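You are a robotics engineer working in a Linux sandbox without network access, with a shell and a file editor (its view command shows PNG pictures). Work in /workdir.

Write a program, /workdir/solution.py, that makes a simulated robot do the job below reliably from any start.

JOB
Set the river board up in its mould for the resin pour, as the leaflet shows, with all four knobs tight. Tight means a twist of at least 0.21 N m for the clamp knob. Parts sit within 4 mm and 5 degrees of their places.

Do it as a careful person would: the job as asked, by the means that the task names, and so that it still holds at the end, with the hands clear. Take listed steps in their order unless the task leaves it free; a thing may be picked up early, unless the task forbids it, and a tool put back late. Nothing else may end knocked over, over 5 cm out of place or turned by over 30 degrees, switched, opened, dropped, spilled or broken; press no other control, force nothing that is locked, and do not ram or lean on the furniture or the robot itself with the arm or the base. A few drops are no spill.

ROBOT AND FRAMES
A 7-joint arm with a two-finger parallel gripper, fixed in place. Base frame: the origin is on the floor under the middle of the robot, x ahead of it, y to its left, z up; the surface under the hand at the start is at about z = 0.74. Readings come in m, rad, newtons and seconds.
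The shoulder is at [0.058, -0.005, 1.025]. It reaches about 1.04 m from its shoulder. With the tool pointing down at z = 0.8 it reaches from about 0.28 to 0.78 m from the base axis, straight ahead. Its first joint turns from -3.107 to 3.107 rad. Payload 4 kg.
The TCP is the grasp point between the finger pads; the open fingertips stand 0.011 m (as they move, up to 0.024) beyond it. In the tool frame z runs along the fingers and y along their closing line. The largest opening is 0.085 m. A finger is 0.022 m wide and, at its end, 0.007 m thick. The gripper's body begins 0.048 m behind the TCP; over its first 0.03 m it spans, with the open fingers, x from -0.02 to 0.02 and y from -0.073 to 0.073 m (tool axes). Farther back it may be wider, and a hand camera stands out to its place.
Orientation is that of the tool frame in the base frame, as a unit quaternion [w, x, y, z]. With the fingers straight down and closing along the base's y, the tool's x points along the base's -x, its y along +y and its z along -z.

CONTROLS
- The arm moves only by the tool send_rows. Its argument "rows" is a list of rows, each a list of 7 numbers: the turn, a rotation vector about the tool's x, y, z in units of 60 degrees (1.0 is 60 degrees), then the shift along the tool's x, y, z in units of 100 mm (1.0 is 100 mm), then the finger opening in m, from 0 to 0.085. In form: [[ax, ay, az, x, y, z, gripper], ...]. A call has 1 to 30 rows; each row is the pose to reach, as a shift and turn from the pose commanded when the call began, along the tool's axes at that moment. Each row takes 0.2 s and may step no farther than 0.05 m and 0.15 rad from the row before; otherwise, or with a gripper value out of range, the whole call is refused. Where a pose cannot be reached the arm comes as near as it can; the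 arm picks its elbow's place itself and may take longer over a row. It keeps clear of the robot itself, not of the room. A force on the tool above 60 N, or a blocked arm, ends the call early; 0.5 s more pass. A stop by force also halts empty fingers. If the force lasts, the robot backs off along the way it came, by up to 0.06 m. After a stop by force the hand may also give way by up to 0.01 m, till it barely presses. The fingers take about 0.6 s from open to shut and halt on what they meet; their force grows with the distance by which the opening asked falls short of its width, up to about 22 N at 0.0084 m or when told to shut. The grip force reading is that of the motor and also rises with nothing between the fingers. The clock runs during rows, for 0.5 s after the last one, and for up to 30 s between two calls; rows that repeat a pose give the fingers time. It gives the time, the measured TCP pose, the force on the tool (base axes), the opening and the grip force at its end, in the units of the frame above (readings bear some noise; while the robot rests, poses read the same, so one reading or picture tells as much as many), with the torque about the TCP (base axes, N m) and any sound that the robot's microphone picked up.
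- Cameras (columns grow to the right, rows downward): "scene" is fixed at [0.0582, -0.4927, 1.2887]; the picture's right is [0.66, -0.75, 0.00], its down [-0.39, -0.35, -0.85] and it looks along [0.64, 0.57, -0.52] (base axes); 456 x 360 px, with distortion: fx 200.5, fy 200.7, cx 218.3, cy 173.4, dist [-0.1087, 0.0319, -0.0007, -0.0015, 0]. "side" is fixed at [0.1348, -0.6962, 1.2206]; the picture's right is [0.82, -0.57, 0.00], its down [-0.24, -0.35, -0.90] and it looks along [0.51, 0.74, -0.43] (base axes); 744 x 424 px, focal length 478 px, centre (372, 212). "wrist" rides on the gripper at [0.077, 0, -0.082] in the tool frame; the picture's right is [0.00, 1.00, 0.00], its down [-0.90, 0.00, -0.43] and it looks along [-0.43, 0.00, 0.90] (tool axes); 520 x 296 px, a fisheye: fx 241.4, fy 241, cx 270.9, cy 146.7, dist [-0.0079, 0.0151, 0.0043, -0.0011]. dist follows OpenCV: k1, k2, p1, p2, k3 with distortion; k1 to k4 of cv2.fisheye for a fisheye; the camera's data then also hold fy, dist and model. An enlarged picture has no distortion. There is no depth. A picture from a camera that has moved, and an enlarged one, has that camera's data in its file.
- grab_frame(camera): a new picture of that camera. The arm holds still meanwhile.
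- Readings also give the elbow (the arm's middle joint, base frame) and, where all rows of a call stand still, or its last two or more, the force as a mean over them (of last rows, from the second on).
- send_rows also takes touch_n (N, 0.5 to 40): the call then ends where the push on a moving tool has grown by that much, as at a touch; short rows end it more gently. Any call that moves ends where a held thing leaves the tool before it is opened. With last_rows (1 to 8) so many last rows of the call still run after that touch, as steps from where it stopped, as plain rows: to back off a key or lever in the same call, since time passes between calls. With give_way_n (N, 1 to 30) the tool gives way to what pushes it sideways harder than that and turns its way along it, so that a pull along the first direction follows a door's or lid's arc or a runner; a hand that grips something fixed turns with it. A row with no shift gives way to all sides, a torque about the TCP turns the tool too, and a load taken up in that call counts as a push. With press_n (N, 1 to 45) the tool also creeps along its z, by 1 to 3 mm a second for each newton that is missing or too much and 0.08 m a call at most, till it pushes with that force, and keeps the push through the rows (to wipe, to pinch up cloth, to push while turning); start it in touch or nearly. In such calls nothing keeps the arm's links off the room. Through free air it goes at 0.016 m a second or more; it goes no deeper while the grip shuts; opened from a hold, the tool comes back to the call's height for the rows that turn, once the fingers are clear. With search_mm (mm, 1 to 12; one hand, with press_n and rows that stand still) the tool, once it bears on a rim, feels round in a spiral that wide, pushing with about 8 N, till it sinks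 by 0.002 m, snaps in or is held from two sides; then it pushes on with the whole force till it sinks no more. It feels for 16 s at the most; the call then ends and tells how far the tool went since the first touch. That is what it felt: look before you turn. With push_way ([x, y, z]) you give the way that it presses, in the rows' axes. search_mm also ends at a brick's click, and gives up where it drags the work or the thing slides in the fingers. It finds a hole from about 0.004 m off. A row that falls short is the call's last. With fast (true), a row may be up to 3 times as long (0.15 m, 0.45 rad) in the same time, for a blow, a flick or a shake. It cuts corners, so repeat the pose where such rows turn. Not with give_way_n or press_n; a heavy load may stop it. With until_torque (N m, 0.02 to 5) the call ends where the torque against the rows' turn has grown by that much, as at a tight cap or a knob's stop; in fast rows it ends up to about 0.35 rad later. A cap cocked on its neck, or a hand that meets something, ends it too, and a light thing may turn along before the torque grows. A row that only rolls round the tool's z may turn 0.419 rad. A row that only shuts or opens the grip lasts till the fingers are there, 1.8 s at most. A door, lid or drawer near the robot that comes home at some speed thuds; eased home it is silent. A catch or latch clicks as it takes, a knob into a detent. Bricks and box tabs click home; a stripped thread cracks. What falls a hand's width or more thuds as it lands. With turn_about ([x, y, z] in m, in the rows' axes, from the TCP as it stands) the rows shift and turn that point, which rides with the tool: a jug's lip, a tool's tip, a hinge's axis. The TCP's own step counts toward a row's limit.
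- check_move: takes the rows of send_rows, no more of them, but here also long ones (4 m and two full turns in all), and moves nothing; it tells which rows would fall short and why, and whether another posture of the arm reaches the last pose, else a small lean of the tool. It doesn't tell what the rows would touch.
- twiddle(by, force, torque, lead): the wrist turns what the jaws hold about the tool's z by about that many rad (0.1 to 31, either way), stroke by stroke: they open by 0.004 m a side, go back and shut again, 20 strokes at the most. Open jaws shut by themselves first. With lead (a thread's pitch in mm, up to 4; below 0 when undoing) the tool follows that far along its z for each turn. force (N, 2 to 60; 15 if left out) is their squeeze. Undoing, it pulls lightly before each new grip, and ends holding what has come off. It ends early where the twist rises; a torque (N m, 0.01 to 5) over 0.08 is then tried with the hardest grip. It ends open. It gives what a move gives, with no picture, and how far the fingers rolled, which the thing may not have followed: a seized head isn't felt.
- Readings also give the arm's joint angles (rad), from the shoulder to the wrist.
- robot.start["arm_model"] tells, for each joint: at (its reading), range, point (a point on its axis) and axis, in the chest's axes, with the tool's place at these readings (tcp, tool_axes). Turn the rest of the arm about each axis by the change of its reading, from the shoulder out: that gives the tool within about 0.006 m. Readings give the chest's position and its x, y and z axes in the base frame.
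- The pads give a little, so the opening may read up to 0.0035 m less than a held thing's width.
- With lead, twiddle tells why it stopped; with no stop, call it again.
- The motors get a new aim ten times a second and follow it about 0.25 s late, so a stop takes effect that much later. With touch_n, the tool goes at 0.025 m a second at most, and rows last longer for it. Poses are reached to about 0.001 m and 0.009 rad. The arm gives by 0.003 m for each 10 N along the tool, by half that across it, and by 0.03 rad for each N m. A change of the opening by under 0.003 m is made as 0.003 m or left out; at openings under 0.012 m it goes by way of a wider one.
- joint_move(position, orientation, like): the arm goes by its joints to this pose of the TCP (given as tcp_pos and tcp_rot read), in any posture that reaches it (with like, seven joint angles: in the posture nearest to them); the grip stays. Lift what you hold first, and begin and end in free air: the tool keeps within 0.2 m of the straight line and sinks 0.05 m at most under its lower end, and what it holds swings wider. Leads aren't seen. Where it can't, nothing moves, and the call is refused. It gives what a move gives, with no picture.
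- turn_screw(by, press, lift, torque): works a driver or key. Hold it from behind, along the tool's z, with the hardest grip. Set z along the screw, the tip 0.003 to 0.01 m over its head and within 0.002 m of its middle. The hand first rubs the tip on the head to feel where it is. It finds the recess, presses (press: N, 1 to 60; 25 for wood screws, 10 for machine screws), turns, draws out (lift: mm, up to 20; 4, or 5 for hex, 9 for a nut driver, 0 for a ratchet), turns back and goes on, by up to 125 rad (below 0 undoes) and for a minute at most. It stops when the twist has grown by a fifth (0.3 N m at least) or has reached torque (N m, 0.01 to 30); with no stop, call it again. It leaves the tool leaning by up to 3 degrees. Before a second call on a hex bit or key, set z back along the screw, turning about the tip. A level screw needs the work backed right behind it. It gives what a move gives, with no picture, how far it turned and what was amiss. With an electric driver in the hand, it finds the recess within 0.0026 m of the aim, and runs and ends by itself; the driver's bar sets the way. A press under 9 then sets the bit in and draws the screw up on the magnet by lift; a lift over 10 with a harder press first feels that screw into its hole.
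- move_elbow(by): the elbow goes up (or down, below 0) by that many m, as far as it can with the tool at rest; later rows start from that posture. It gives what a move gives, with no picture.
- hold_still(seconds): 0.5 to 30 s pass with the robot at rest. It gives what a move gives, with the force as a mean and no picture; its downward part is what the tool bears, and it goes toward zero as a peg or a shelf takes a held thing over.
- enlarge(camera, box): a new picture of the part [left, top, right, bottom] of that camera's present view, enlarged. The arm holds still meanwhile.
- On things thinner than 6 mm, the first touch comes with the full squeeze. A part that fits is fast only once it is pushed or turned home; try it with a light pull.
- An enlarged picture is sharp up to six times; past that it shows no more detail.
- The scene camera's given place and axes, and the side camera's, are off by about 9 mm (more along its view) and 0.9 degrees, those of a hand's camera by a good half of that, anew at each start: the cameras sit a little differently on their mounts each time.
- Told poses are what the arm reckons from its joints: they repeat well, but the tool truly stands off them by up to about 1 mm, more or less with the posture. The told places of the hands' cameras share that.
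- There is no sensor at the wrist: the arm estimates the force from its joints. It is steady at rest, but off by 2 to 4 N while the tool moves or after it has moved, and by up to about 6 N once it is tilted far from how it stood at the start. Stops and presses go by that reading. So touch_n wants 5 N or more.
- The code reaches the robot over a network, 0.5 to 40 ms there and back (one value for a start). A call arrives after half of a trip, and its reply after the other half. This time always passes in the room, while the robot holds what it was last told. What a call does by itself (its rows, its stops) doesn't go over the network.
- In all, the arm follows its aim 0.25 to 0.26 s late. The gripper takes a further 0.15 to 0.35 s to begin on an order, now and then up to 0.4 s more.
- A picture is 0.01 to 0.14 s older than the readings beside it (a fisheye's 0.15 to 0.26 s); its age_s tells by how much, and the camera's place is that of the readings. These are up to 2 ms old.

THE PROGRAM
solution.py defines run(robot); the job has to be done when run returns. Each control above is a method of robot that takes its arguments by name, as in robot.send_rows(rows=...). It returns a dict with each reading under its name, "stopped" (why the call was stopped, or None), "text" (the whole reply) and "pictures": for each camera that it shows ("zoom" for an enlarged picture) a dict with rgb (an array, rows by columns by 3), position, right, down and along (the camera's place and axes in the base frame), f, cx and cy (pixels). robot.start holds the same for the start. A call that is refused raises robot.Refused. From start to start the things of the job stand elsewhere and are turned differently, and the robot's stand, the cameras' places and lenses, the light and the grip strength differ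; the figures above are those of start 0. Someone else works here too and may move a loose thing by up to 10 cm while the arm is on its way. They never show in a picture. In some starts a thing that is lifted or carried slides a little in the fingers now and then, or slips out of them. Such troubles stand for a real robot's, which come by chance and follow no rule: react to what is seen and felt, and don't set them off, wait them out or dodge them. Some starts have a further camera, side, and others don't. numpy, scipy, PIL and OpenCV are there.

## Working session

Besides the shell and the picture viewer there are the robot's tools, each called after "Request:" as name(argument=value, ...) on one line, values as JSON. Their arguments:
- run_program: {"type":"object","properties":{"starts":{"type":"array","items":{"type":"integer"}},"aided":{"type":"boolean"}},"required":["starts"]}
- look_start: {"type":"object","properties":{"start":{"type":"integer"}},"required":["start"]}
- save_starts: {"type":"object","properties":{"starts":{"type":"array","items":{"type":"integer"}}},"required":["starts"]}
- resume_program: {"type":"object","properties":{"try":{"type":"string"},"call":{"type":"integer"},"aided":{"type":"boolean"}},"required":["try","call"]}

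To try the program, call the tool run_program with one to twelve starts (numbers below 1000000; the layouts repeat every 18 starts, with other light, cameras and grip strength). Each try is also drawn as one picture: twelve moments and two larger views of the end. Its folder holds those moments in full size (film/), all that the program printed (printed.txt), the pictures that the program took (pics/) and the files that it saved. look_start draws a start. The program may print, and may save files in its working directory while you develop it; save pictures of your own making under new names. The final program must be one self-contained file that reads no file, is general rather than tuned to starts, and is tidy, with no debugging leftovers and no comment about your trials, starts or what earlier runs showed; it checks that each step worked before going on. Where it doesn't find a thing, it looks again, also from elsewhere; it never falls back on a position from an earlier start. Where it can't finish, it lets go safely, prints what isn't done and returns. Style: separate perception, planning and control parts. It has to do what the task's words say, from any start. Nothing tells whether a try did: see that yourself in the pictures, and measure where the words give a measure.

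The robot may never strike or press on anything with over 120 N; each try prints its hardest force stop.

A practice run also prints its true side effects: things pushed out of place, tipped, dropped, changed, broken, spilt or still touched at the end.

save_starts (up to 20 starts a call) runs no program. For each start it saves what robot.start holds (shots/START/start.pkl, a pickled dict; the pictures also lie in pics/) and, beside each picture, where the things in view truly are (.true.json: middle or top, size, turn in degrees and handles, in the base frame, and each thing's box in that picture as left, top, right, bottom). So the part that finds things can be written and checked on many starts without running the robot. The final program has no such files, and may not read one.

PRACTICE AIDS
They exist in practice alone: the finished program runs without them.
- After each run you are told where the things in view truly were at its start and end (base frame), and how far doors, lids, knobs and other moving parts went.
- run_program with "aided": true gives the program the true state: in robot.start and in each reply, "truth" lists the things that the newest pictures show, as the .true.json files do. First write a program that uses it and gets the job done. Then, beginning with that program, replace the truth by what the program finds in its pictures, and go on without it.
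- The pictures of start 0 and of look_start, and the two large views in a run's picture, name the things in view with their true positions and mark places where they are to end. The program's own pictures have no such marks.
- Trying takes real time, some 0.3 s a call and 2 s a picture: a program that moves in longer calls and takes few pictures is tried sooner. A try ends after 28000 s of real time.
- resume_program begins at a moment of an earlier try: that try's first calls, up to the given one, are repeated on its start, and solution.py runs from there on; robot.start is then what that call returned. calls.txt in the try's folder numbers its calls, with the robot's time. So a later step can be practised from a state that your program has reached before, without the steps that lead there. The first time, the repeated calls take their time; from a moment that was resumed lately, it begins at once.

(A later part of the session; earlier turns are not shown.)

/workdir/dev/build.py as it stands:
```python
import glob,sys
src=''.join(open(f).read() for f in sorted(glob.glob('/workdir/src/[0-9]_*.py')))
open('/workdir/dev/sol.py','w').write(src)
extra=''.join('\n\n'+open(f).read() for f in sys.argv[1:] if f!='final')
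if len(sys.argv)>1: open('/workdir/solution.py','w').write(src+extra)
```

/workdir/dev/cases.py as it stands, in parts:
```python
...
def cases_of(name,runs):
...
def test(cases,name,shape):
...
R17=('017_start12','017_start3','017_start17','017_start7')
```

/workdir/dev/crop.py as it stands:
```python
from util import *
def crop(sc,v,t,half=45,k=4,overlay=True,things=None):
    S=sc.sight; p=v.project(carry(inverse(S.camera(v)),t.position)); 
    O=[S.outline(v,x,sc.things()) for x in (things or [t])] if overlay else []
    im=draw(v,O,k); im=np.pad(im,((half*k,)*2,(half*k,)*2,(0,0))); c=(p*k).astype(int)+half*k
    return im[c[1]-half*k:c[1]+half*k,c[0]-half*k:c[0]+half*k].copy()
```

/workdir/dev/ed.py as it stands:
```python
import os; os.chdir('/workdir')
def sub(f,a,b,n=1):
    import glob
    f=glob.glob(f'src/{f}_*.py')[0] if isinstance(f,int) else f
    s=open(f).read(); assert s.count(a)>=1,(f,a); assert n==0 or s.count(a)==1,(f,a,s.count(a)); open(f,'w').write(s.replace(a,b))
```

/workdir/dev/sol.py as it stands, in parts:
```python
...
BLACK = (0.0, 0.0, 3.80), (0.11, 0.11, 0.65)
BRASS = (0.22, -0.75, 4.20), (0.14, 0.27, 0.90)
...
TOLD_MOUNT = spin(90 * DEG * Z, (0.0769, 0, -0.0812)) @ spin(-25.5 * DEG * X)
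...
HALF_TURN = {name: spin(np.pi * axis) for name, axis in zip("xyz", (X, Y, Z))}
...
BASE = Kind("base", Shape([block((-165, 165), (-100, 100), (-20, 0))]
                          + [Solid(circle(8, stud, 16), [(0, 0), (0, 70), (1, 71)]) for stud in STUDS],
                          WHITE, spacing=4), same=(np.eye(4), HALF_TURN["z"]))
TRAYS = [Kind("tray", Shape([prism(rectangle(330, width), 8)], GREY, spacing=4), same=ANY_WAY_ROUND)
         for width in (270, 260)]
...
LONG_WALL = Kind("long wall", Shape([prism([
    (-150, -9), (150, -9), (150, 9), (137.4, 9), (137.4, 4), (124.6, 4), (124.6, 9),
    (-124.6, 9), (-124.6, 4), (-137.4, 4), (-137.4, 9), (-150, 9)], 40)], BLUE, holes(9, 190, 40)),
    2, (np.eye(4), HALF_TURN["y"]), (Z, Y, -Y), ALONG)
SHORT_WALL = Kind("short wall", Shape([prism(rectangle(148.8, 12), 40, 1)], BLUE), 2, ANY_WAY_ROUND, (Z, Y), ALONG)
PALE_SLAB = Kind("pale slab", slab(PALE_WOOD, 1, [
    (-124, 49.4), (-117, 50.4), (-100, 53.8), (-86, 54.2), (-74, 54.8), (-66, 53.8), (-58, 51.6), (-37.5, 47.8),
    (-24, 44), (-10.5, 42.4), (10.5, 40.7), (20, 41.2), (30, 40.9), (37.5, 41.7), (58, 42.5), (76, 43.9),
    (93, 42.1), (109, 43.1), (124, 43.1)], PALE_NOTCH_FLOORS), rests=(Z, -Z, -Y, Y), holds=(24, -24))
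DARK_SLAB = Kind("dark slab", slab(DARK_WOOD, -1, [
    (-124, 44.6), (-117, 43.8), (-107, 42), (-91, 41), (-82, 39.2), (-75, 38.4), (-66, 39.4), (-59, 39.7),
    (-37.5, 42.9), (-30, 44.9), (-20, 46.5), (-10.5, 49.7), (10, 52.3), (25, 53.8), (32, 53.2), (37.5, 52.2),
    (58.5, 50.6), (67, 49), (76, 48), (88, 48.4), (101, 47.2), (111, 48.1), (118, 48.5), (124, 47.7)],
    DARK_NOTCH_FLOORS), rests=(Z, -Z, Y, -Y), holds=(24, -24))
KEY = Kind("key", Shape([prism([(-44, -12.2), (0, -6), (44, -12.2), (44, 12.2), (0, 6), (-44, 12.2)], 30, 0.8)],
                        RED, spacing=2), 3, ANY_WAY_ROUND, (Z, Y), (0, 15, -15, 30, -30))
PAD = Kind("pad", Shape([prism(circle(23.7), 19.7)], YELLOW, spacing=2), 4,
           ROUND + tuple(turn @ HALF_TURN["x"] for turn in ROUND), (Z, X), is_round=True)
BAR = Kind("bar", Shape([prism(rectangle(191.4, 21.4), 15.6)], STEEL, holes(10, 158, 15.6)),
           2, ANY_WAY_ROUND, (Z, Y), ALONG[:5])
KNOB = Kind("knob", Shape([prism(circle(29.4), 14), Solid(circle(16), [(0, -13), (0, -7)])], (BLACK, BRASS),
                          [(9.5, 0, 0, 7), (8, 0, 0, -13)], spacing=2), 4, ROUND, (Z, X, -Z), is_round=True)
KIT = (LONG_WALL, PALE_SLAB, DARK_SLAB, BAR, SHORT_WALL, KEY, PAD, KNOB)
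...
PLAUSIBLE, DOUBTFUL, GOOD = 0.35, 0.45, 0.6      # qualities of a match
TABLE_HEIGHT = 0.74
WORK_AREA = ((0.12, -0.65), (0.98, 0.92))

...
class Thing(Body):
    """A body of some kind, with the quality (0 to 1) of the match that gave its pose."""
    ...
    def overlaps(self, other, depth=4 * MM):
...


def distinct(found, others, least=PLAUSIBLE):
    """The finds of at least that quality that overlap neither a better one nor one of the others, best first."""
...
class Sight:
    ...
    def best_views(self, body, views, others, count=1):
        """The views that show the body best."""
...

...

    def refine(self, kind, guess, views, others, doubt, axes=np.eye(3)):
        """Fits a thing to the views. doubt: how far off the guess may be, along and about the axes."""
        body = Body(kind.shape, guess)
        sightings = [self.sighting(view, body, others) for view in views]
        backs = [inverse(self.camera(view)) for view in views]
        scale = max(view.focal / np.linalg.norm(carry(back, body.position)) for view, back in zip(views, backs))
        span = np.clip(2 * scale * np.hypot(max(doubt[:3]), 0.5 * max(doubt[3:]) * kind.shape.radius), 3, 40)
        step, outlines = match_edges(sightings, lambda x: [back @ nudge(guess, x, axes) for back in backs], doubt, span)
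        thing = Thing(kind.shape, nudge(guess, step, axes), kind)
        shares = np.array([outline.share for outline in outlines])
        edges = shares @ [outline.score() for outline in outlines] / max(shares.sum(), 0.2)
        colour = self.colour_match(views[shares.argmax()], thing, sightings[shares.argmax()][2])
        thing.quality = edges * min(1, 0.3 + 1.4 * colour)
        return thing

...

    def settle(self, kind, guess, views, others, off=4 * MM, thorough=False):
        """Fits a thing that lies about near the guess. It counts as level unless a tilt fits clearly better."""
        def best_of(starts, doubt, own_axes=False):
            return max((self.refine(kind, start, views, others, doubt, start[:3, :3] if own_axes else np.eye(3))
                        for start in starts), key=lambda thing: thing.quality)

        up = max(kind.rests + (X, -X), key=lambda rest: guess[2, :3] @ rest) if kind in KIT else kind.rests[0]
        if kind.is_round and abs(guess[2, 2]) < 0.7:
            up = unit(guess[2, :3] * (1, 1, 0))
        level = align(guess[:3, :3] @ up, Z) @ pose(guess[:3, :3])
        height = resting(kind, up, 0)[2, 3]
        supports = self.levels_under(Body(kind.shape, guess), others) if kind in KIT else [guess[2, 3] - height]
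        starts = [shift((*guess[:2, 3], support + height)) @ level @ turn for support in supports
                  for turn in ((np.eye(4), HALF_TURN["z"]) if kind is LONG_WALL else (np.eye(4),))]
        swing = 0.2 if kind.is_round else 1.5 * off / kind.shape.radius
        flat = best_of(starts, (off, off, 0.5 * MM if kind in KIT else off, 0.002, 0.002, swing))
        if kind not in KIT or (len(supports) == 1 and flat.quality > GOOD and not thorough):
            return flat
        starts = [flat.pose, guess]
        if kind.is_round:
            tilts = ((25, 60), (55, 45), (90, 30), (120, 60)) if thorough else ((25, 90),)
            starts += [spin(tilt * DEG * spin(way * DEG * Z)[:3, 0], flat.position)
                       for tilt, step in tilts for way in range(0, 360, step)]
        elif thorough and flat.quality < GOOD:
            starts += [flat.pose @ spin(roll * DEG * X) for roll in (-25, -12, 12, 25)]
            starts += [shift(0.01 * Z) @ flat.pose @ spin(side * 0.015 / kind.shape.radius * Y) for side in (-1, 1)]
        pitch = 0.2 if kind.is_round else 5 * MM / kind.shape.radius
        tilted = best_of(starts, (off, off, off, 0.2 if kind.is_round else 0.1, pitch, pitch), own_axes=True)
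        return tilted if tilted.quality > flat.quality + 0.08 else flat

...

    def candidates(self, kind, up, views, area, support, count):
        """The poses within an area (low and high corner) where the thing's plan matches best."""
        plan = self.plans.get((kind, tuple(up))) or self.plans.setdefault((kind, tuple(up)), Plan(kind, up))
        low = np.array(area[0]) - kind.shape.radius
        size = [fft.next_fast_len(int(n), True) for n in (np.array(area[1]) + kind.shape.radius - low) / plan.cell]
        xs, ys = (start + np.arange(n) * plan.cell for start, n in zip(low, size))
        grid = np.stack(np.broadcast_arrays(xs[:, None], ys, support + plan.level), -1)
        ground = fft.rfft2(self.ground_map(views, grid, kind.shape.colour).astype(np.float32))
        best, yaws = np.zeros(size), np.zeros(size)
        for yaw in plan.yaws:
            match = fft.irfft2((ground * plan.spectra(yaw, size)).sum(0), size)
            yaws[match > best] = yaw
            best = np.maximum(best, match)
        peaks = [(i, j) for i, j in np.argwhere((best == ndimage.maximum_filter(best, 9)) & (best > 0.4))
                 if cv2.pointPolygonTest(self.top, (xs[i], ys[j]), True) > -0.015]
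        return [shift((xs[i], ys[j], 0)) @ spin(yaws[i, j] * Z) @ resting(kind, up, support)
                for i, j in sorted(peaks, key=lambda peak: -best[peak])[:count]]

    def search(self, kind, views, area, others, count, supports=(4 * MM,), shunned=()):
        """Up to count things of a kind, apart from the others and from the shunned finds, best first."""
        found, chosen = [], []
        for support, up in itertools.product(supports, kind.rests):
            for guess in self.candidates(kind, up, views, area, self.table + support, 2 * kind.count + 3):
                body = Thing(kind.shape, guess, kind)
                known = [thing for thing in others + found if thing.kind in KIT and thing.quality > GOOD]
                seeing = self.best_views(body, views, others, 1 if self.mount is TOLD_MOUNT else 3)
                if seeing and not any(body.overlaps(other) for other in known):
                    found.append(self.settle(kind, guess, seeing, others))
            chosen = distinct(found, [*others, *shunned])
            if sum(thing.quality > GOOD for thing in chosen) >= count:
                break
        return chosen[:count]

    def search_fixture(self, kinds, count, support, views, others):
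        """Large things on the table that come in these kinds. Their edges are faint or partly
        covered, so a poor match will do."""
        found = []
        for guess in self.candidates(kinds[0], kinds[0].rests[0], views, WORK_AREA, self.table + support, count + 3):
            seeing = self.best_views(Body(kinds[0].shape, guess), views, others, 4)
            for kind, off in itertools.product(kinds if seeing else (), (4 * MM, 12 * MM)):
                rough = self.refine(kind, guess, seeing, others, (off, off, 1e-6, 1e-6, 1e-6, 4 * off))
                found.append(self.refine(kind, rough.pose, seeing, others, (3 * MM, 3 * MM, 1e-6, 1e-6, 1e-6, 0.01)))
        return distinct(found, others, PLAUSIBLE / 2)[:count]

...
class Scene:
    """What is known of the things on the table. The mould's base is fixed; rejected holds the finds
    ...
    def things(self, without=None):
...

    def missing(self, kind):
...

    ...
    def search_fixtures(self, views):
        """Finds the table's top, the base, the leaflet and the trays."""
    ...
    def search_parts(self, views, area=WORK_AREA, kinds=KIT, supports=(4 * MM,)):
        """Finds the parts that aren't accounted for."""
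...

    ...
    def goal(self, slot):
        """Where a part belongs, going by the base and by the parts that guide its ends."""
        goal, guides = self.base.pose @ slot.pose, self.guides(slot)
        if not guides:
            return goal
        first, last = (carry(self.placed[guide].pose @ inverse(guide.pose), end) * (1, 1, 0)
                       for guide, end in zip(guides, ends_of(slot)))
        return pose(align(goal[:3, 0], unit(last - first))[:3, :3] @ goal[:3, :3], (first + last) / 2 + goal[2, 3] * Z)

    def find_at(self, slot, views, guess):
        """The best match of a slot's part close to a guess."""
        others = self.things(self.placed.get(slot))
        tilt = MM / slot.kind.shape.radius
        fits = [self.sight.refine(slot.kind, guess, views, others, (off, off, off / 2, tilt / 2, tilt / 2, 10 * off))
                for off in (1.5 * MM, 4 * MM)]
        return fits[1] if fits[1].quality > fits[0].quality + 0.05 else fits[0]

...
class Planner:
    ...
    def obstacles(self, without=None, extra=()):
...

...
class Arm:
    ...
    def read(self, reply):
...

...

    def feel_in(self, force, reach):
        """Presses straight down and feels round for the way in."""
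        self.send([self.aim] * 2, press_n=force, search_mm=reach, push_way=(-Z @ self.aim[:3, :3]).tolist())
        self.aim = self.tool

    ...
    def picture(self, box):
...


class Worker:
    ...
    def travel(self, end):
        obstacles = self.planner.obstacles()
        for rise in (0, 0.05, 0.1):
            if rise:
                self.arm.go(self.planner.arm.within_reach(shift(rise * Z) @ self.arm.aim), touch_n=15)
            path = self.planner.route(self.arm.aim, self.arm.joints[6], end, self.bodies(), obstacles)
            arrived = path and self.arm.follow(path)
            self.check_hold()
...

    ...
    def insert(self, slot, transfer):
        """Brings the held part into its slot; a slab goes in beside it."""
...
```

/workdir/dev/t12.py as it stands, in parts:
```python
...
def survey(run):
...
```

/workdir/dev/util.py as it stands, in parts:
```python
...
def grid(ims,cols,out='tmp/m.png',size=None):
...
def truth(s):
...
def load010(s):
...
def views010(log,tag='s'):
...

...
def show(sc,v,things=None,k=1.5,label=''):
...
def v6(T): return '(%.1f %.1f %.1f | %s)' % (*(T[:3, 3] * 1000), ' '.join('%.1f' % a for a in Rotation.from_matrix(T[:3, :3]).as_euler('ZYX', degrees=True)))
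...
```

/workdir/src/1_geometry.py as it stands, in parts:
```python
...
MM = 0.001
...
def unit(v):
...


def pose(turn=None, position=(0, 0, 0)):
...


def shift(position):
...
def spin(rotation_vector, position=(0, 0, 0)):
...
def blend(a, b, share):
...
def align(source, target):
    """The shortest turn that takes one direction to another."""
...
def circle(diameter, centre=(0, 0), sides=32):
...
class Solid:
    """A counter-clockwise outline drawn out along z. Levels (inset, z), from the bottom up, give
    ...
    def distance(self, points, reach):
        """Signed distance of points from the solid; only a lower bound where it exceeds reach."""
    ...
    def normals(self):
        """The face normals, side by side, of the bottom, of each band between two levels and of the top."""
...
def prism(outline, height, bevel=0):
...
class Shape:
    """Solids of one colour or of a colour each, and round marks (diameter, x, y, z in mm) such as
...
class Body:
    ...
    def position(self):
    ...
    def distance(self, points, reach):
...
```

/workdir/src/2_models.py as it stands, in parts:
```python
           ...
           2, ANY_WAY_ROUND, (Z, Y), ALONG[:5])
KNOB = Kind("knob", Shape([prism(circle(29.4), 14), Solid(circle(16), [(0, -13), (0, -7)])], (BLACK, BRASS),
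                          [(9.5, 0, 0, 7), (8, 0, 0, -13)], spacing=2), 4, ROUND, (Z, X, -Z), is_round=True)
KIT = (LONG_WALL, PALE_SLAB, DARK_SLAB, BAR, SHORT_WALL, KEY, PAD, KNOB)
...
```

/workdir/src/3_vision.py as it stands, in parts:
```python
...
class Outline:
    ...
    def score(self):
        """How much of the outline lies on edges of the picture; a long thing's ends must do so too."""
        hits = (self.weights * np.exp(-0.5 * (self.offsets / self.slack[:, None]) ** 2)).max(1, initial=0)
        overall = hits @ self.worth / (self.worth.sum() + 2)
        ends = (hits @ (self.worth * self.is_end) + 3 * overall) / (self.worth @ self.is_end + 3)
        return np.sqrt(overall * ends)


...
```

```bash
cd /workdir && cat > /tmp/e3.py <<'EOF'
import sys,re; sys.path.insert(0,'dev')
from ed import *
sub(2,'''Shape([prism(circle(29.4), 14), Solid(circle(16), [(0, -13), (0, -7)])], (BLACK, BRASS),
                          [(9.5, 0, 0, 7), (8, 0, 0, -13)]''','''Shape([prism(circle(29.1), 14), Solid(circle(16), [(0, -13), (0, -7)])], (BLACK, BRASS),
                          [(10, 0, 0, 7), (8, 0, 0, -13)]''')
sub(4,'''    def settle(self, kind,''','''    def is_borne(self, body, others, play=5 * MM):
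        """Whether a body rests on the table, or on a tray or another thing."""
        cloud = body.cloud()
        height = cloud[:, 2].min() - self.table
        if height < -play or cv2.pointPolygonTest(self.top, body.position[:2].tolist(), True) < -3 * MM:
            return False
        return height < TRAY_HEIGHT + play or any(other.distance(cloud[::3] - play * Z, 0).min() < 0 for other in others)

    def settle(self, kind,''')
sub(4,'''            return max((self.refine(kind, start, views, others, doubt, start[:3, :3] if own_axes else np.eye(3))
                        for start in starts), key=lambda thing: thing.quality)
''','''            fits = [self.refine(kind, start, views, others, doubt, start[:3, :3] if own_axes else np.eye(3))
                    for start in starts]
            for thing in fits:
                if kind in KIT and thing.quality > PLAUSIBLE and not self.is_borne(thing, others):
                    thing.quality /= 2
            return max(fits, key=lambda thing: thing.quality)
''')
sub(4,'''        starts = [shift((*guess[:2, 3], support + height)) @ level @ turn for support in supports
                  for turn in ((np.eye(4), HALF_TURN["z"]) if kind is LONG_WALL else (np.eye(4),))]
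''','''        lookalikes = [HALF_TURN["z"]] if kind is LONG_WALL else [spin(np.pi * up)] if kind is KNOB else []
        starts = [shift((*guess[:2, 3], support + height)) @ level @ turn
                  for support in supports for turn in (np.eye(4), *lookalikes)]
''')
sub(4,'''    def candidates(self, kind, up, views, area, support, count):
        """The poses within an area (low and high corner) where the thing's plan matches best."""''','''    def candidates(self, kind, up, views, area, support):
        """The poses within an area (low and high corner) where the thing's plan matches, best first."""''')
sub(4,'''(xs[i], ys[j]), True) > -0.015]''','''(xs[i], ys[j]), True) > -3 * MM]''')
sub(4,'''key=lambda peak: -best[peak])[:count]]''','''key=lambda peak: -best[peak])[:60]]''')
sub(4,'''        found, chosen = [], []
        for support, up in itertools.product(supports, kind.rests):
            for guess in self.candidates(kind, up, views, area, self.table + support, 2 * kind.count + 3):
                body = Thing(kind.shape, guess, kind)
                known = [thing for thing in others + found if thing.kind in KIT and thing.quality > GOOD]
                seeing = self.best_views(body, views, others, 1 if self.mount is TOLD_MOUNT else 3)
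                if seeing and not any(body.overlaps(other) for other in known):
                    found.append(self.settle(kind, guess, seeing, others))
            chosen = distinct(found, [*others, *shunned])
            if sum(thing.quality > GOOD for thing in chosen) >= count:
                break
        return chosen[:count]
''','''        found, taken = [], [*others, *shunned]

        def fits(guesses, thorough=False):
            for guess in guesses:
                body = Thing(kind.shape, guess, kind)
                known = [thing for thing in others + found if thing.kind in KIT and thing.quality > GOOD]
                if self.is_borne(body, others, 0.012) and not any(body.overlaps(other) for other in known):
                    seeing = self.best_views(body, views, others, 1 if self.mount is TOLD_MOUNT else 3)
                    if seeing:
                        yield self.settle(kind, guess, seeing, others, thorough=thorough)

        for support, up in itertools.product(supports, kind.rests):
            guesses = self.candidates(kind, up, views, area, self.table + support)
            for thing in itertools.islice(fits(guesses), 2 * count + 3):
                found.append(thing)
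            if len(distinct(found, taken, GOOD)) >= count:
                break
        else:
            poor = [thing.pose for thing in distinct(found, taken, 0.1)[:count + 2] if thing.quality <= GOOD]
            found += list(fits(poor, thorough=True))
        return distinct(found, taken)[:count]
''')
sub(4,'''WORK_AREA, self.table + support, count + 3):''','''WORK_AREA, self.table + support)[:count + 3]:''')
sub(4,'TABLE_HEIGHT = 0.74\n','TABLE_HEIGHT, TRAY_HEIGHT = 0.74, 0.008\n')
EOF
python /tmp/e3.py; cat dev/t6.py; cat > dev/t14.py <<'EOF'
# survey detection test on logged runs
from util import *
from t12 import survey
NAMES={'long mould wall':LONG_WALL,'short mould wall':SHORT_WALL,'hold-down bar':BAR,'dark wood slab':DARK_SLAB,'pale wood slab':PALE_SLAB,'bow-tie key':KEY,'pressure pad':PAD}
for run in sys.argv[1:]:
    s=int(run.split('start')[1])
    if run.startswith('010'):
        mount,bp,log=load010(s); V=views010(log); sc=Scene(); sc.sight.mount=mount; sc.base=Thing(BASE.shape,bp,BASE,1); sc.sight.table=bp[2,3]-0.02
    else: sc,V,R=survey(run); sc.loose=[]
    t0=time.process_time(); sc.search_fixtures(V); sc.search_parts(V); T=truth(s); out=[]
    for t in sc.loose:
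        up=t.pose[2,2]
        if t.kind is KNOB: out.append('kn(%.0f %.0f %.0f u%.1f)%.2f'%(*(t.position*1000),up,t.quality)); continue
        d=min(np.linalg.norm(np.array(x['centre'])-t.position) for x in T if NAMES.get(x['name']) is t.kind)*1000
        if d>6 or t.quality<0.5: out.append('%s(%.0f %.0f)d%.0f q%.2f'%(t.kind.name,*(t.position[:2]*1000),d,t.quality))
    print(run,'%.0fs'%(time.process_time()-t0),'miss',[k.name for k in KIT if sc.missing(k)],' '.join(out),flush=True)
EOF
export OMP_NUM_THREADS=1 OPENBLAS_NUM_THREADS=1; (python dev/t14.py 017_start12 017_start3 017_start17 017_start7 016_start4 016_start8 016_start9 016_start15 2>&1 | grep -v Gimbal > tmp/a.txt &  sleep 2; python dev/t14.py 010_start{1,2,5,6,10,13,14,16} 2>&1 | grep -v Gimbal > tmp/b.txt; wait); cat tmp/a.txt tmp/b.txt
```

```text
from util import *
names={'long mould wall':LONG_WALL,'short mould wall':SHORT_WALL,'pale wood slab':PALE_SLAB,'dark wood slab':DARK_SLAB,'bow-tie key':KEY,'pressure pad':PAD,'hold-down bar':BAR,'mould base':BASE}
ims=[]
mounts=pickle.load(open('tmp/mounts2.pkl','rb'))
for s in map(int,sys.argv[1:]):
    M,B,log=load010(s); V=views010(log); M=mounts[s][0]
    S=Sight(0.74); S.mount=M; things=[]; line=''; S.find_top(V); print(cv2.boxPoints(cv2.minAreaRect(S.top)).round(2).tolist())
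    for k in (BASE,LEAFLET,*TRAYS,*KIT):
        t0=time.time()
        F=S.search(k,V,((0.15,-0.55),(0.95,0.85)),things,k.count,(4*MM,) if k in KIT else (0,)); things+=F
        line+=f'\n {k.name} {time.time()-t0:.1f}s'
        for f in F:
            tr=[t for t in truth(s) if names[t['name']] is k]
            tilt=np.degrees(np.arccos(abs(f.pose[2,2])))
            if tr:
                t=min(tr,key=lambda t:np.linalg.norm(f.position[:2]-t['centre'][:2])); e=np.linalg.norm(f.position-t['centre'])*1000 if k is not BASE else 0
                line+=f' [{f.quality:.2f} e{e:.0f} t{tilt:.0f}/{min(t["tilt"],180-t["tilt"]):.0f}]'
            else: line+=f' [{f.quality:.2f} {f.position.round(3)} t{tilt:.0f}]'
    print(s,line)
    for v in (V[0],V[1],V[2],V[3],V[4],V[6]): ims.append(draw(v,[S.outline(v,t,things) for t in things]))
grid(ims[:6],3,size=660)
017_start12 70s miss [] kn(370 -353 762 u1.0)0.74 kn(419 -296 762 u1.0)0.72 kn(294 -295 761 u1.0)0.69 kn(327 -404 755 u0.0)0.51
017_start3 56s miss [] kn(420 -302 762 u1.0)0.76 kn(360 -242 762 u1.0)0.71 kn(420 -242 762 u1.0)0.65 kn(367 -336 756 u0.7)0.62
017_start17 45s miss [] kn(360 -342 762 u1.0)0.83 kn(420 -402 762 u1.0)0.83 kn(420 -342 762 u1.0)0.80 kn(325 -419 757 u0.7)0.68
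017_start7 55s miss [] kn(299 -347 761 u1.0)0.86 kn(360 -347 762 u1.0)0.82 kn(308 -300 761 u1.0)0.77 kn(360 -287 761 u1.0)0.74
016_start4 81s miss [] kn(361 -252 761 u1.0)0.70 kn(421 -252 761 u1.0)0.63 kn(444 -191 759 u1.0)0.59 kn(311 -204 753 u-0.0)0.39
016_start8 41s miss [] kn(389 -193 762 u1.0)0.79 kn(520 -165 762 u1.0)0.79 kn(409 -252 763 u1.0)0.78 kn(521 -221 762 u1.0)0.76
016_start9 62s miss [] kn(518 -104 761 u1.0)0.66 kn(470 -142 762 u1.0)0.63 kn(470 -202 761 u1.0)0.61 kn(359 -189 755 u-0.0)0.51
016_start15 37s miss [] kn(487 -246 762 u1.0)0.77 kn(311 -120 753 u1.0)0.77 kn(404 -375 762 u1.0)0.75 kn(354 -295 761 u1.0)0.71
010_start1 74s miss [] pale slab(578 259)d6 q0.63 kn(461 -341 762 u1.0)0.71 kn(484 -415 762 u1.0)0.67 kn(572 -272 762 u1.0)0.61 kn(539 -452 756 u0.0)0.56
010_start2 67s miss [] kn(421 -286 762 u1.0)0.71 kn(475 -195 761 u1.0)0.63 kn(325 -241 757 u0.7)0.58 kn(311 -293 755 u-0.0)0.51
010_start5 72s miss [] pale slab(491 366)d6 q0.64 kn(421 -298 760 u1.0)0.71 kn(357 -309 760 u1.0)0.70 kn(360 -237 760 u1.0)0.64 kn(443 -239 760 u1.0)0.63
010_start6 88s miss ['key'] bar(906 215)d524 q0.68 short wall(531 -293)d2 q0.47 kn(416 -300 761 u1.0)0.66 kn(302 -298 761 u1.0)0.64 kn(475 -340 759 u1.0)0.62 kn(347 -387 753 u0.7)0.51
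010_start10 44s miss [] pale slab(401 314)d7 q0.72 short wall(481 -293)d2 q0.49 kn(320 -292 761 u1.0)0.78 kn(260 -292 761 u1.0)0.75 kn(250 -370 761 u1.0)0.74 kn(313 -361 761 u1.0)0.74
010_start13 85s miss [] long wall(433 714)d2 q0.49 pale slab(780 -448)d989 q0.68 bar(817 246)d422 q0.65 short wall(480 -141)d2 q0.45 kn(298 -216 760 u1.0)0.60 kn(260 -140 761 u1.0)0.58 kn(320 -140 762 u1.0)0.57 kn(218 -244 755 u0.0)0.50
010_start14 38s miss [] pale slab(477 308)d7 q0.66 kn(371 -353 762 u1.0)0.79 kn(422 -291 762 u1.0)0.75 kn(422 -351 762 u1.0)0.73 kn(517 -230 762 u1.0)0.71
010_start16 35s miss [] kn(396 -171 762 u1.0)0.73 kn(401 -88 761 u1.0)0.66 kn(470 -203 762 u1.0)0.66 kn(470 -143 762 u1.0)0.65
```

```bash
cd /workdir && cat > dev/t15.py <<'EOF'
from crop import *
from t12 import survey
def load(run):
    s=int(run.split('start')[1])
    if run.startswith('010'):
        mount,bp,log=load010(s); V=views010(log); sc=Scene(); sc.sight.mount=mount; sc.base=Thing(BASE.shape,bp,BASE,1); sc.sight.table=bp[2,3]-0.02
    else: sc,V,R=survey(run); sc.loose=[]
    sc.search_fixtures(V); return sc,V
EOF
python - <<'EOF' 2>&1 | grep -v Gimbal
import sys; sys.path.insert(0,'dev')
from t15 import *
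ims=[]
for run in ('010_start6','010_start13'):
    sc,V=load(run); sc.search_parts(V,kinds=KIT[:6]); s=int(run.split('start')[1])
    for t in sc.fixtures+sc.loose: print(t.kind.name,v6(t.pose),'%.2f'%t.quality)
    print([(x['name'][:9],x['centre'],x['tilt']) for x in truth(s) if x['name'] in ('hold-down bar','pale wood slab','bow-tie key')])
    for t in sc.loose:
        if t.position[0]>0.75 and t.kind in (BAR,PALE_SLAB):
            v=sc.sight.best_views(t,V,sc.things())[0]; ims.append(crop(sc,v,t,160,1.5 and 2,things=sc.things()))
grid(ims,3,size=400)
EOF
```

```text
leaflet (719.5 98.0 873.6 | -87.1 -0.0 60.0) 0.67
tray (451.0 -240.2 744.0 | 0.2 -0.0 -0.0) 0.37
tray (450.5 400.0 744.0 | 0.1 -0.0 0.0) 0.29
long wall (450.2 512.1 768.3 | 0.4 -0.0 0.1) 0.77
long wall (450.2 462.7 769.7 | 0.4 -0.1 -0.2) 0.64
pale slab (450.7 311.8 757.2 | 0.4 -0.1 -0.0) 0.63
dark slab (450.6 396.6 757.5 | 0.2 0.0 -0.0) 0.65
bar (906.4 215.2 747.6 | 93.0 0.0 20.5) 0.68
bar (511.4 -128.4 755.3 | 0.2 -0.0 -0.0) 0.64
short wall (726.6 -218.4 759.8 | 103.3 -0.0 0.1) 0.55
short wall (530.8 -292.7 769.6 | 0.3 -0.0 0.2) 0.47
key (341.4 -238.5 763.8 | 0.6 -0.0 0.0) 0.60
key (346.4 -69.6 755.1 | 96.8 0.0 0.0) 0.58
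[('hold-down', [0.51, -0.128, 0.756], 0), ('hold-down', [0.51, -0.183, 0.756], 0), ('pale wood', [0.45, 0.307, 0.758], 0), ('bow-tie k', [0.347, -0.068, 0.759], 6), ('bow-tie k', [0.314, -0.171, 0.763], 0), ('bow-tie k', [0.339, -0.238, 0.763], 0)]
leaflet (671.1 219.5 873.6 | -91.4 0.0 60.0) 0.57
tray (397.5 558.2 744.0 | 178.6 0.0 -0.0) 0.44
tray (400.0 -88.2 744.0 | -0.1 0.0 0.0) 0.34
long wall (486.4 621.6 768.2 | -179.5 -0.1 -0.0) 0.63
long wall (433.0 713.8 749.1 | -1.2 0.0 90.0) 0.49
pale slab (779.7 -447.8 786.6 | -0.1 -0.8 87.9) 0.68
dark slab (397.7 554.6 758.4 | -1.3 0.0 0.0) 0.60
bar (817.4 245.6 748.7 | 88.4 -0.3 19.7) 0.65
bar (459.9 23.1 756.4 | -0.2 -0.0 -0.0) 0.53
short wall (480.2 -86.9 768.0 | -0.0 -0.0 -0.2) 0.52
short wall (479.5 -141.4 769.4 | 0.2 -0.1 0.1) 0.45
key (289.2 -31.4 763.5 | -0.0 0.0 -0.0) 0.73
key (340.9 -85.8 763.7 | 173.5 0.0 0.0) 0.64
key (288.6 23.6 763.5 | -0.2 -0.0 -0.0) 0.64
[('hold-down', [0.46, 0.022, 0.756], 0), ('hold-down', [0.46, -0.033, 0.756], 0), ('pale wood', [0.396, 0.463, 0.758], 0), ('bow-tie k', [0.289, 0.022, 0.763], 0), ('bow-tie k', [0.289, -0.033, 0.763], 0), ('bow-tie k', [0.341, -0.087, 0.763], 0)]
```

View /workdir/tmp/m.png

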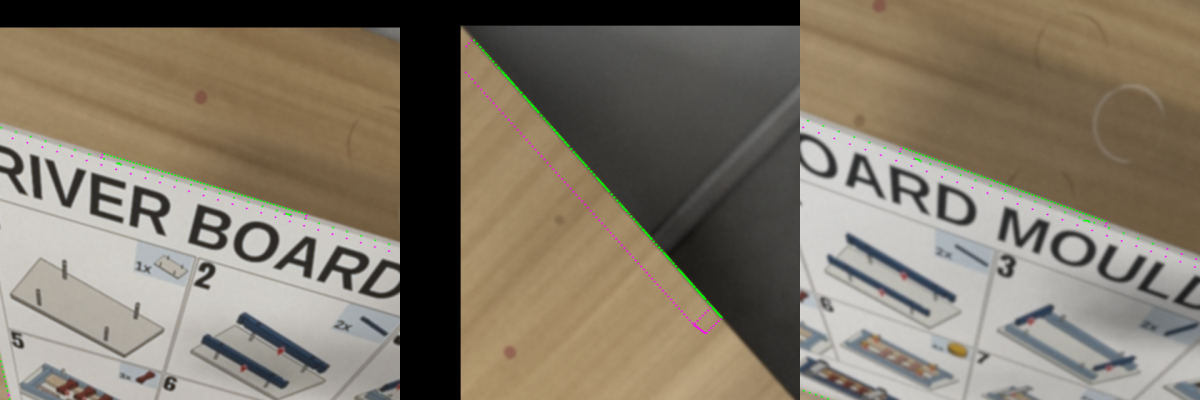

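```bash
cd /workdir && cat > /tmp/e4.py <<'EOF'
import sys,re; sys.path.insert(0,'dev')
from ed import *
sub(4,'''doubt, axes=np.eye(3)):
        """Fits a thing to the views. doubt: how far off the guess may be, along and about the axes."""''','''doubt, axes=np.eye(3), shown=0.15):
        """Fits a thing to the views. doubt: how far off the guess may be, along and about the axes.
        shown: how much of its outline one of the views should show."""''')
sub(4,"max(shares.sum(), 0.2)\n","max(shares.sum(), 0.01)\n")
sub(4,"thing.quality = edges * min(1, 0.3 + 1.4 * colour)","thing.quality = edges * min(1, 0.3 + 1.4 * colour) * min(1, shares.max() / shown) ** 2")
sub(4,'''start[:3, :3] if own_axes else np.eye(3))
''','''start[:3, :3] if own_axes else np.eye(3), 0.6)
''')
EOF
python /tmp/e4.py; python - <<'EOF' 2>&1 | grep -v Gimbal
import sys; sys.path.insert(0,'dev')
from t15 import *
for run in ('010_start6','010_start13'):
    sc,V=load(run); sc.search_parts(V,kinds=KIT[:5]); S=sc.sight
    print([(t.kind.name,(t.position[:2]*1000).round().tolist(),round(t.quality,2)) for t in sc.loose if t.kind in (BAR,PALE_SLAB,LONG_WALL)])
    if run.endswith('6'):
        for up in KEY.rests:
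            for c in S.candidates(KEY,up,V,WORK_AREA,S.table+0.004)[:6]:
                b=Thing(KEY.shape,c,KEY); see=S.best_views(b,V,sc.things(),3); t=S.settle(KEY,c,see,sc.things()); print(v6(c),v6(t.pose),round(t.quality,2),S.is_borne(b,sc.things(),0.012))
        t=Thing(KEY.shape,shift((0.314,-0.171,0.763)),KEY)
        print([x for x in truth(6) if x['name']=='bow-tie key'][1])
        grid([crop(sc,v,t,90,2,overlay=False) for v in S.best_views(t,V,sc.things(),2)],2)
EOF
```

```text
[('long wall', [450.0, 512.0], np.float64(0.77)), ('long wall', [450.0, 463.0], np.float64(0.64)), ('pale slab', [451.0, 312.0], np.float64(0.63)), ('bar', [511.0, -128.0], np.float64(0.64)), ('bar', [512.0, -183.0], np.float64(0.59))]
(314.2 -171.8 759.0 | 161.1 0.0 0.0) (311.7 -169.5 753.8 | 161.0 -0.1 0.0) 0.64 True
(338.2 -239.8 759.0 | 0.0 0.0 0.0) (341.4 -238.5 763.8 | 0.6 -0.0 0.0) 0.6 True
(348.2 -67.8 759.0 | 94.7 0.0 0.0) (346.4 -69.6 755.1 | 96.8 0.0 0.0) 0.58 True
(414.2 382.2 759.0 | 170.5 0.0 0.0) (412.3 381.5 763.0 | 172.2 -0.0 -0.0) 0.11 True
Traceback (most recent call last):
  File "<stdin>", line 9, in <module>
  File "/workdir/dev/sol.py", line 751, in settle
    flat = best_of(starts, (off, off, 0.5 * MM if kind in KIT else off, 0.002, 0.002, swing))
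  File "/workdir/dev/sol.py", line 734, in best_of
    fits = [self.refine(kind, start, views, others, doubt, start[:3, :3] if own_axes else np.eye(3), 0.6)
            ~~~~~~~~~~~^^^^^^^^^^^^^^^^^^^^^^^^^^^^^^^^^^^^^^^^^^^^^^^^^^^^^^^^^^^^^^^^^^^^^^^^^^^^^^^^^^
  File "/workdir/dev/sol.py", line 701, in refine
    scale = max(view.focal / np.linalg.norm(carry(back, body.position)) for view, back in zip(views, backs))
ValueError: max() iterable argument is empty
```

```bash
cd /workdir && cat > /tmp/e5.py <<'EOF'
import sys,re; sys.path.insert(0,'dev')
from ed import *
sub(4,'''            for thing in fits:
                if kind in KIT and thing.quality > PLAUSIBLE and not self.is_borne(thing, others):
                    thing.quality /= 2
''','''            for thing in fits:
                if kind in KIT and thing.quality > PLAUSIBLE:
                    is_sunk = any(thing.overlaps(other) for other in others if other.kind in TRAYS)
                    thing.quality *= (0.8 if is_sunk else 1) * (1 if self.is_borne(thing, others) else 0.5)
''')
sub(4,"found, taken = [], [*others, *shunned]","found, taken = [], [thing for thing in (*others, *shunned) if thing.kind not in TRAYS]")
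# control and job changes
sub(6,'''    def feel_in(self, force, reach):''','''    def raise_elbow(self):
        """The elbow drifts sideways from move to move; this brings it back up."""
        if abs(self.joints[2]) > 0.6:
            self.read(self.robot.move_elbow(by=0.2))

    def feel_in(self, force, reach):''')
sub(6,'''        obstacles = self.planner.obstacles()
        for rise in''','''        obstacles = self.planner.obstacles()
        if not self.held:
            self.arm.raise_elbow()
        for rise in''')
sub(4,'''        tilt = MM / slot.kind.shape.radius
''','''        tilt = min(MM / slot.kind.shape.radius, 0.03)
''')
sub(4,'''        return pose(align(goal[:3, 0], unit(last - first))[:3, :3] @ goal[:3, :3], (first + last) / 2 + goal[2, 3] * Z)
''','''        guided = pose(align(goal[:3, 0], unit(last - first))[:3, :3] @ goal[:3, :3], (first + last) / 2 + goal[2, 3] * Z)
        return blend(goal, guided, 0.5) if slot.kind is PAD else guided
''')
sub(4,'''        """Where a part belongs, going by the base and by the parts that guide its ends."""''','''        """Where a part belongs, going by the base and by the parts that guide its ends.
        Nothing confines a pad, so it goes midway between the two."""''')
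EOF
python /tmp/e5.py; export OMP_NUM_THREADS=1 OPENBLAS_NUM_THREADS=1; (python dev/t14.py 017_start12 016_start4 016_start9 010_start1 2>&1 | grep -v Gimbal > tmp/a.txt &  sleep 2; python dev/t14.py 010_start{6,10,13,5} 2>&1 | grep -v Gimbal > tmp/b.txt; wait); cat tmp/a.txt tmp/b.txt
```

```text
017_start12 67s miss [] kn(370 -353 762 u1.0)0.74 kn(419 -296 762 u1.0)0.72 kn(294 -295 761 u1.0)0.69 kn(327 -404 755 u0.0)0.51
016_start4 69s miss [] kn(361 -252 761 u1.0)0.70 kn(421 -252 761 u1.0)0.63 kn(444 -191 759 u1.0)0.59 kn(311 -204 753 u-0.0)0.39
016_start9 58s miss [] kn(518 -104 761 u1.0)0.66 kn(470 -142 762 u1.0)0.63 kn(470 -202 761 u1.0)0.61 kn(359 -189 755 u-0.0)0.51
010_start1 79s miss [] pale slab(578 259)d6 q0.63 kn(461 -341 762 u1.0)0.71 kn(484 -415 762 u1.0)0.67 kn(572 -272 762 u1.0)0.61 kn(539 -452 756 u0.0)0.56
010_start6 79s miss [] short wall(531 -293)d2 q0.47 kn(416 -300 761 u1.0)0.66 kn(302 -298 761 u1.0)0.64 kn(475 -340 759 u1.0)0.62 kn(347 -387 753 u0.7)0.51
010_start10 39s miss [] pale slab(401 314)d7 q0.72 short wall(481 -293)d2 q0.49 kn(320 -292 761 u1.0)0.78 kn(260 -292 761 u1.0)0.75 kn(250 -370 761 u1.0)0.74 kn(313 -361 761 u1.0)0.74
010_start13 88s miss [] long wall(433 714)d2 q0.49 pale slab(780 -448)d989 q0.68 short wall(480 -141)d2 q0.45 kn(298 -216 760 u1.0)0.60 kn(260 -140 761 u1.0)0.58 kn(320 -140 762 u1.0)0.57 kn(218 -244 755 u0.0)0.50
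010_start5 60s miss [] pale slab(491 366)d6 q0.64 kn(421 -298 760 u1.0)0.71 kn(357 -309 760 u1.0)0.70 kn(360 -237 760 u1.0)0.64 kn(443 -239 760 u1.0)0.63
```

```bash
cd /workdir && cat > /tmp/e6.py <<'EOF'
import sys,re; sys.path.insert(0,'dev')
from ed import *
sub(3,'''        """How much of the outline lies on edges of the picture; a long thing's ends must do so too."""
        hits = (self.weights * np.exp(-0.5 * (self.offsets / self.slack[:, None]) ** 2)).max(1, initial=0)
        overall = hits @ self.worth / (self.worth.sum() + 2)
        ends = (hits @ (self.worth * self.is_end) + 3 * overall) / (self.worth @ self.is_end + 3)
        return np.sqrt(overall * ends)
''','''        """How much of the outline lies on edges of the picture. Both sides and the ends must do so."""
        hits = (self.weights * np.exp(-0.5 * (self.offsets / self.slack[:, None]) ** 2)).max(1, initial=0)
        overall = hits @ self.worth / (self.worth.sum() + 2)
        is_left = self.normals @ np.linalg.eigh(self.normals.T @ self.normals)[1][:, 1] > 0
        left, right, ends = ((hits @ (self.worth * part) + 3 * overall) / (self.worth @ part + 3)
                             for part in (is_left, ~is_left, self.is_end))
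        return np.sqrt(np.sqrt(left * right) * ends)
''')
EOF
python /tmp/e6.py; export OMP_NUM_THREADS=1 OPENBLAS_NUM_THREADS=1; (python dev/t14.py 016_start4 010_start1 010_start16 2>&1 | grep -v Gimbal > tmp/a.txt &  sleep 2; python dev/t14.py 010_start{6,13} 2>&1 | grep -v Gimbal > tmp/b.txt; python - <<'EOF' 2>&1 | tail -32 >> tmp/b.txt
import sys; sys.path.insert(0,'dev')
from cases import *
for K in KIT: test(cases_of(K.name,R17[:3]),K.name,K.shape)
EOF
wait); cat tmp/a.txt tmp/b.txt
```

```text
016_start4 81s miss [] kn(361 -252 761 u1.0)0.71 kn(421 -252 761 u1.0)0.64 kn(444 -191 759 u1.0)0.60 kn(311 -204 753 u-0.0)0.40
010_start1 88s miss [] pale slab(578 259)d6 q0.63 kn(461 -341 762 u1.0)0.71 kn(484 -415 762 u1.0)0.68 kn(572 -272 762 u1.0)0.61 kn(539 -452 756 u0.0)0.56
010_start16 45s miss [] kn(396 -171 762 u1.0)0.74 kn(401 -88 761 u1.0)0.67 kn(470 -203 762 u1.0)0.67 kn(470 -143 762 u1.0)0.66
010_start6 89s miss [] short wall(531 -293)d2 q0.47 kn(416 -300 761 u1.0)0.67 kn(302 -298 761 u1.0)0.65 kn(475 -339 761 u1.0)0.60 kn(347 -387 753 u0.7)0.51
010_start13 114s miss [] pale slab(396 469)d6 q0.55 short wall(480 -141)d2 q0.45 kn(298 -216 760 u1.0)0.61 kn(321 -140 762 u1.0)0.58 kn(260 -140 761 u1.0)0.57 kn(218 -244 755 u0.0)0.51
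long wall p 0.767 min 0.71 dz 0.8 l 0.758 min 0.71 dz 0.2 h 0.877 min 0.84 dz 0.2
pale slab p 0.850 min 0.80 dz 1.2 l 0.809 min 0.79 dz 0.4 h 0.673 min 0.61 dz 0.1
dark slab p 0.825 min 0.80 dz 0.9 l 0.840 min 0.81 dz 0.4 h 0.761 min 0.71 dz 0.0
bar p 0.730 min 0.65 dz 0.4 l 0.764 min 0.70 dz 0.5 h 0.855 min 0.83 dz 0.2
short wall p 0.837 min 0.80 dz 0.6 l 0.677 min 0.61 dz 0.3 h 0.757 min 0.60 dz 0.0
key p 0.725 min 0.66 dz 0.0 l 0.761 min 0.64 dz -0.7 h 0.696 min 0.56 dz -0.2
pad p 0.777 min 0.63 dz 0.3 l 0.787 min 0.68 dz -0.1 h 0.584 min 0.42 dz 0.2
knob l 0.766 min 0.69 dz 0.1 h 0.737 min 0.63 dz -0.5
```

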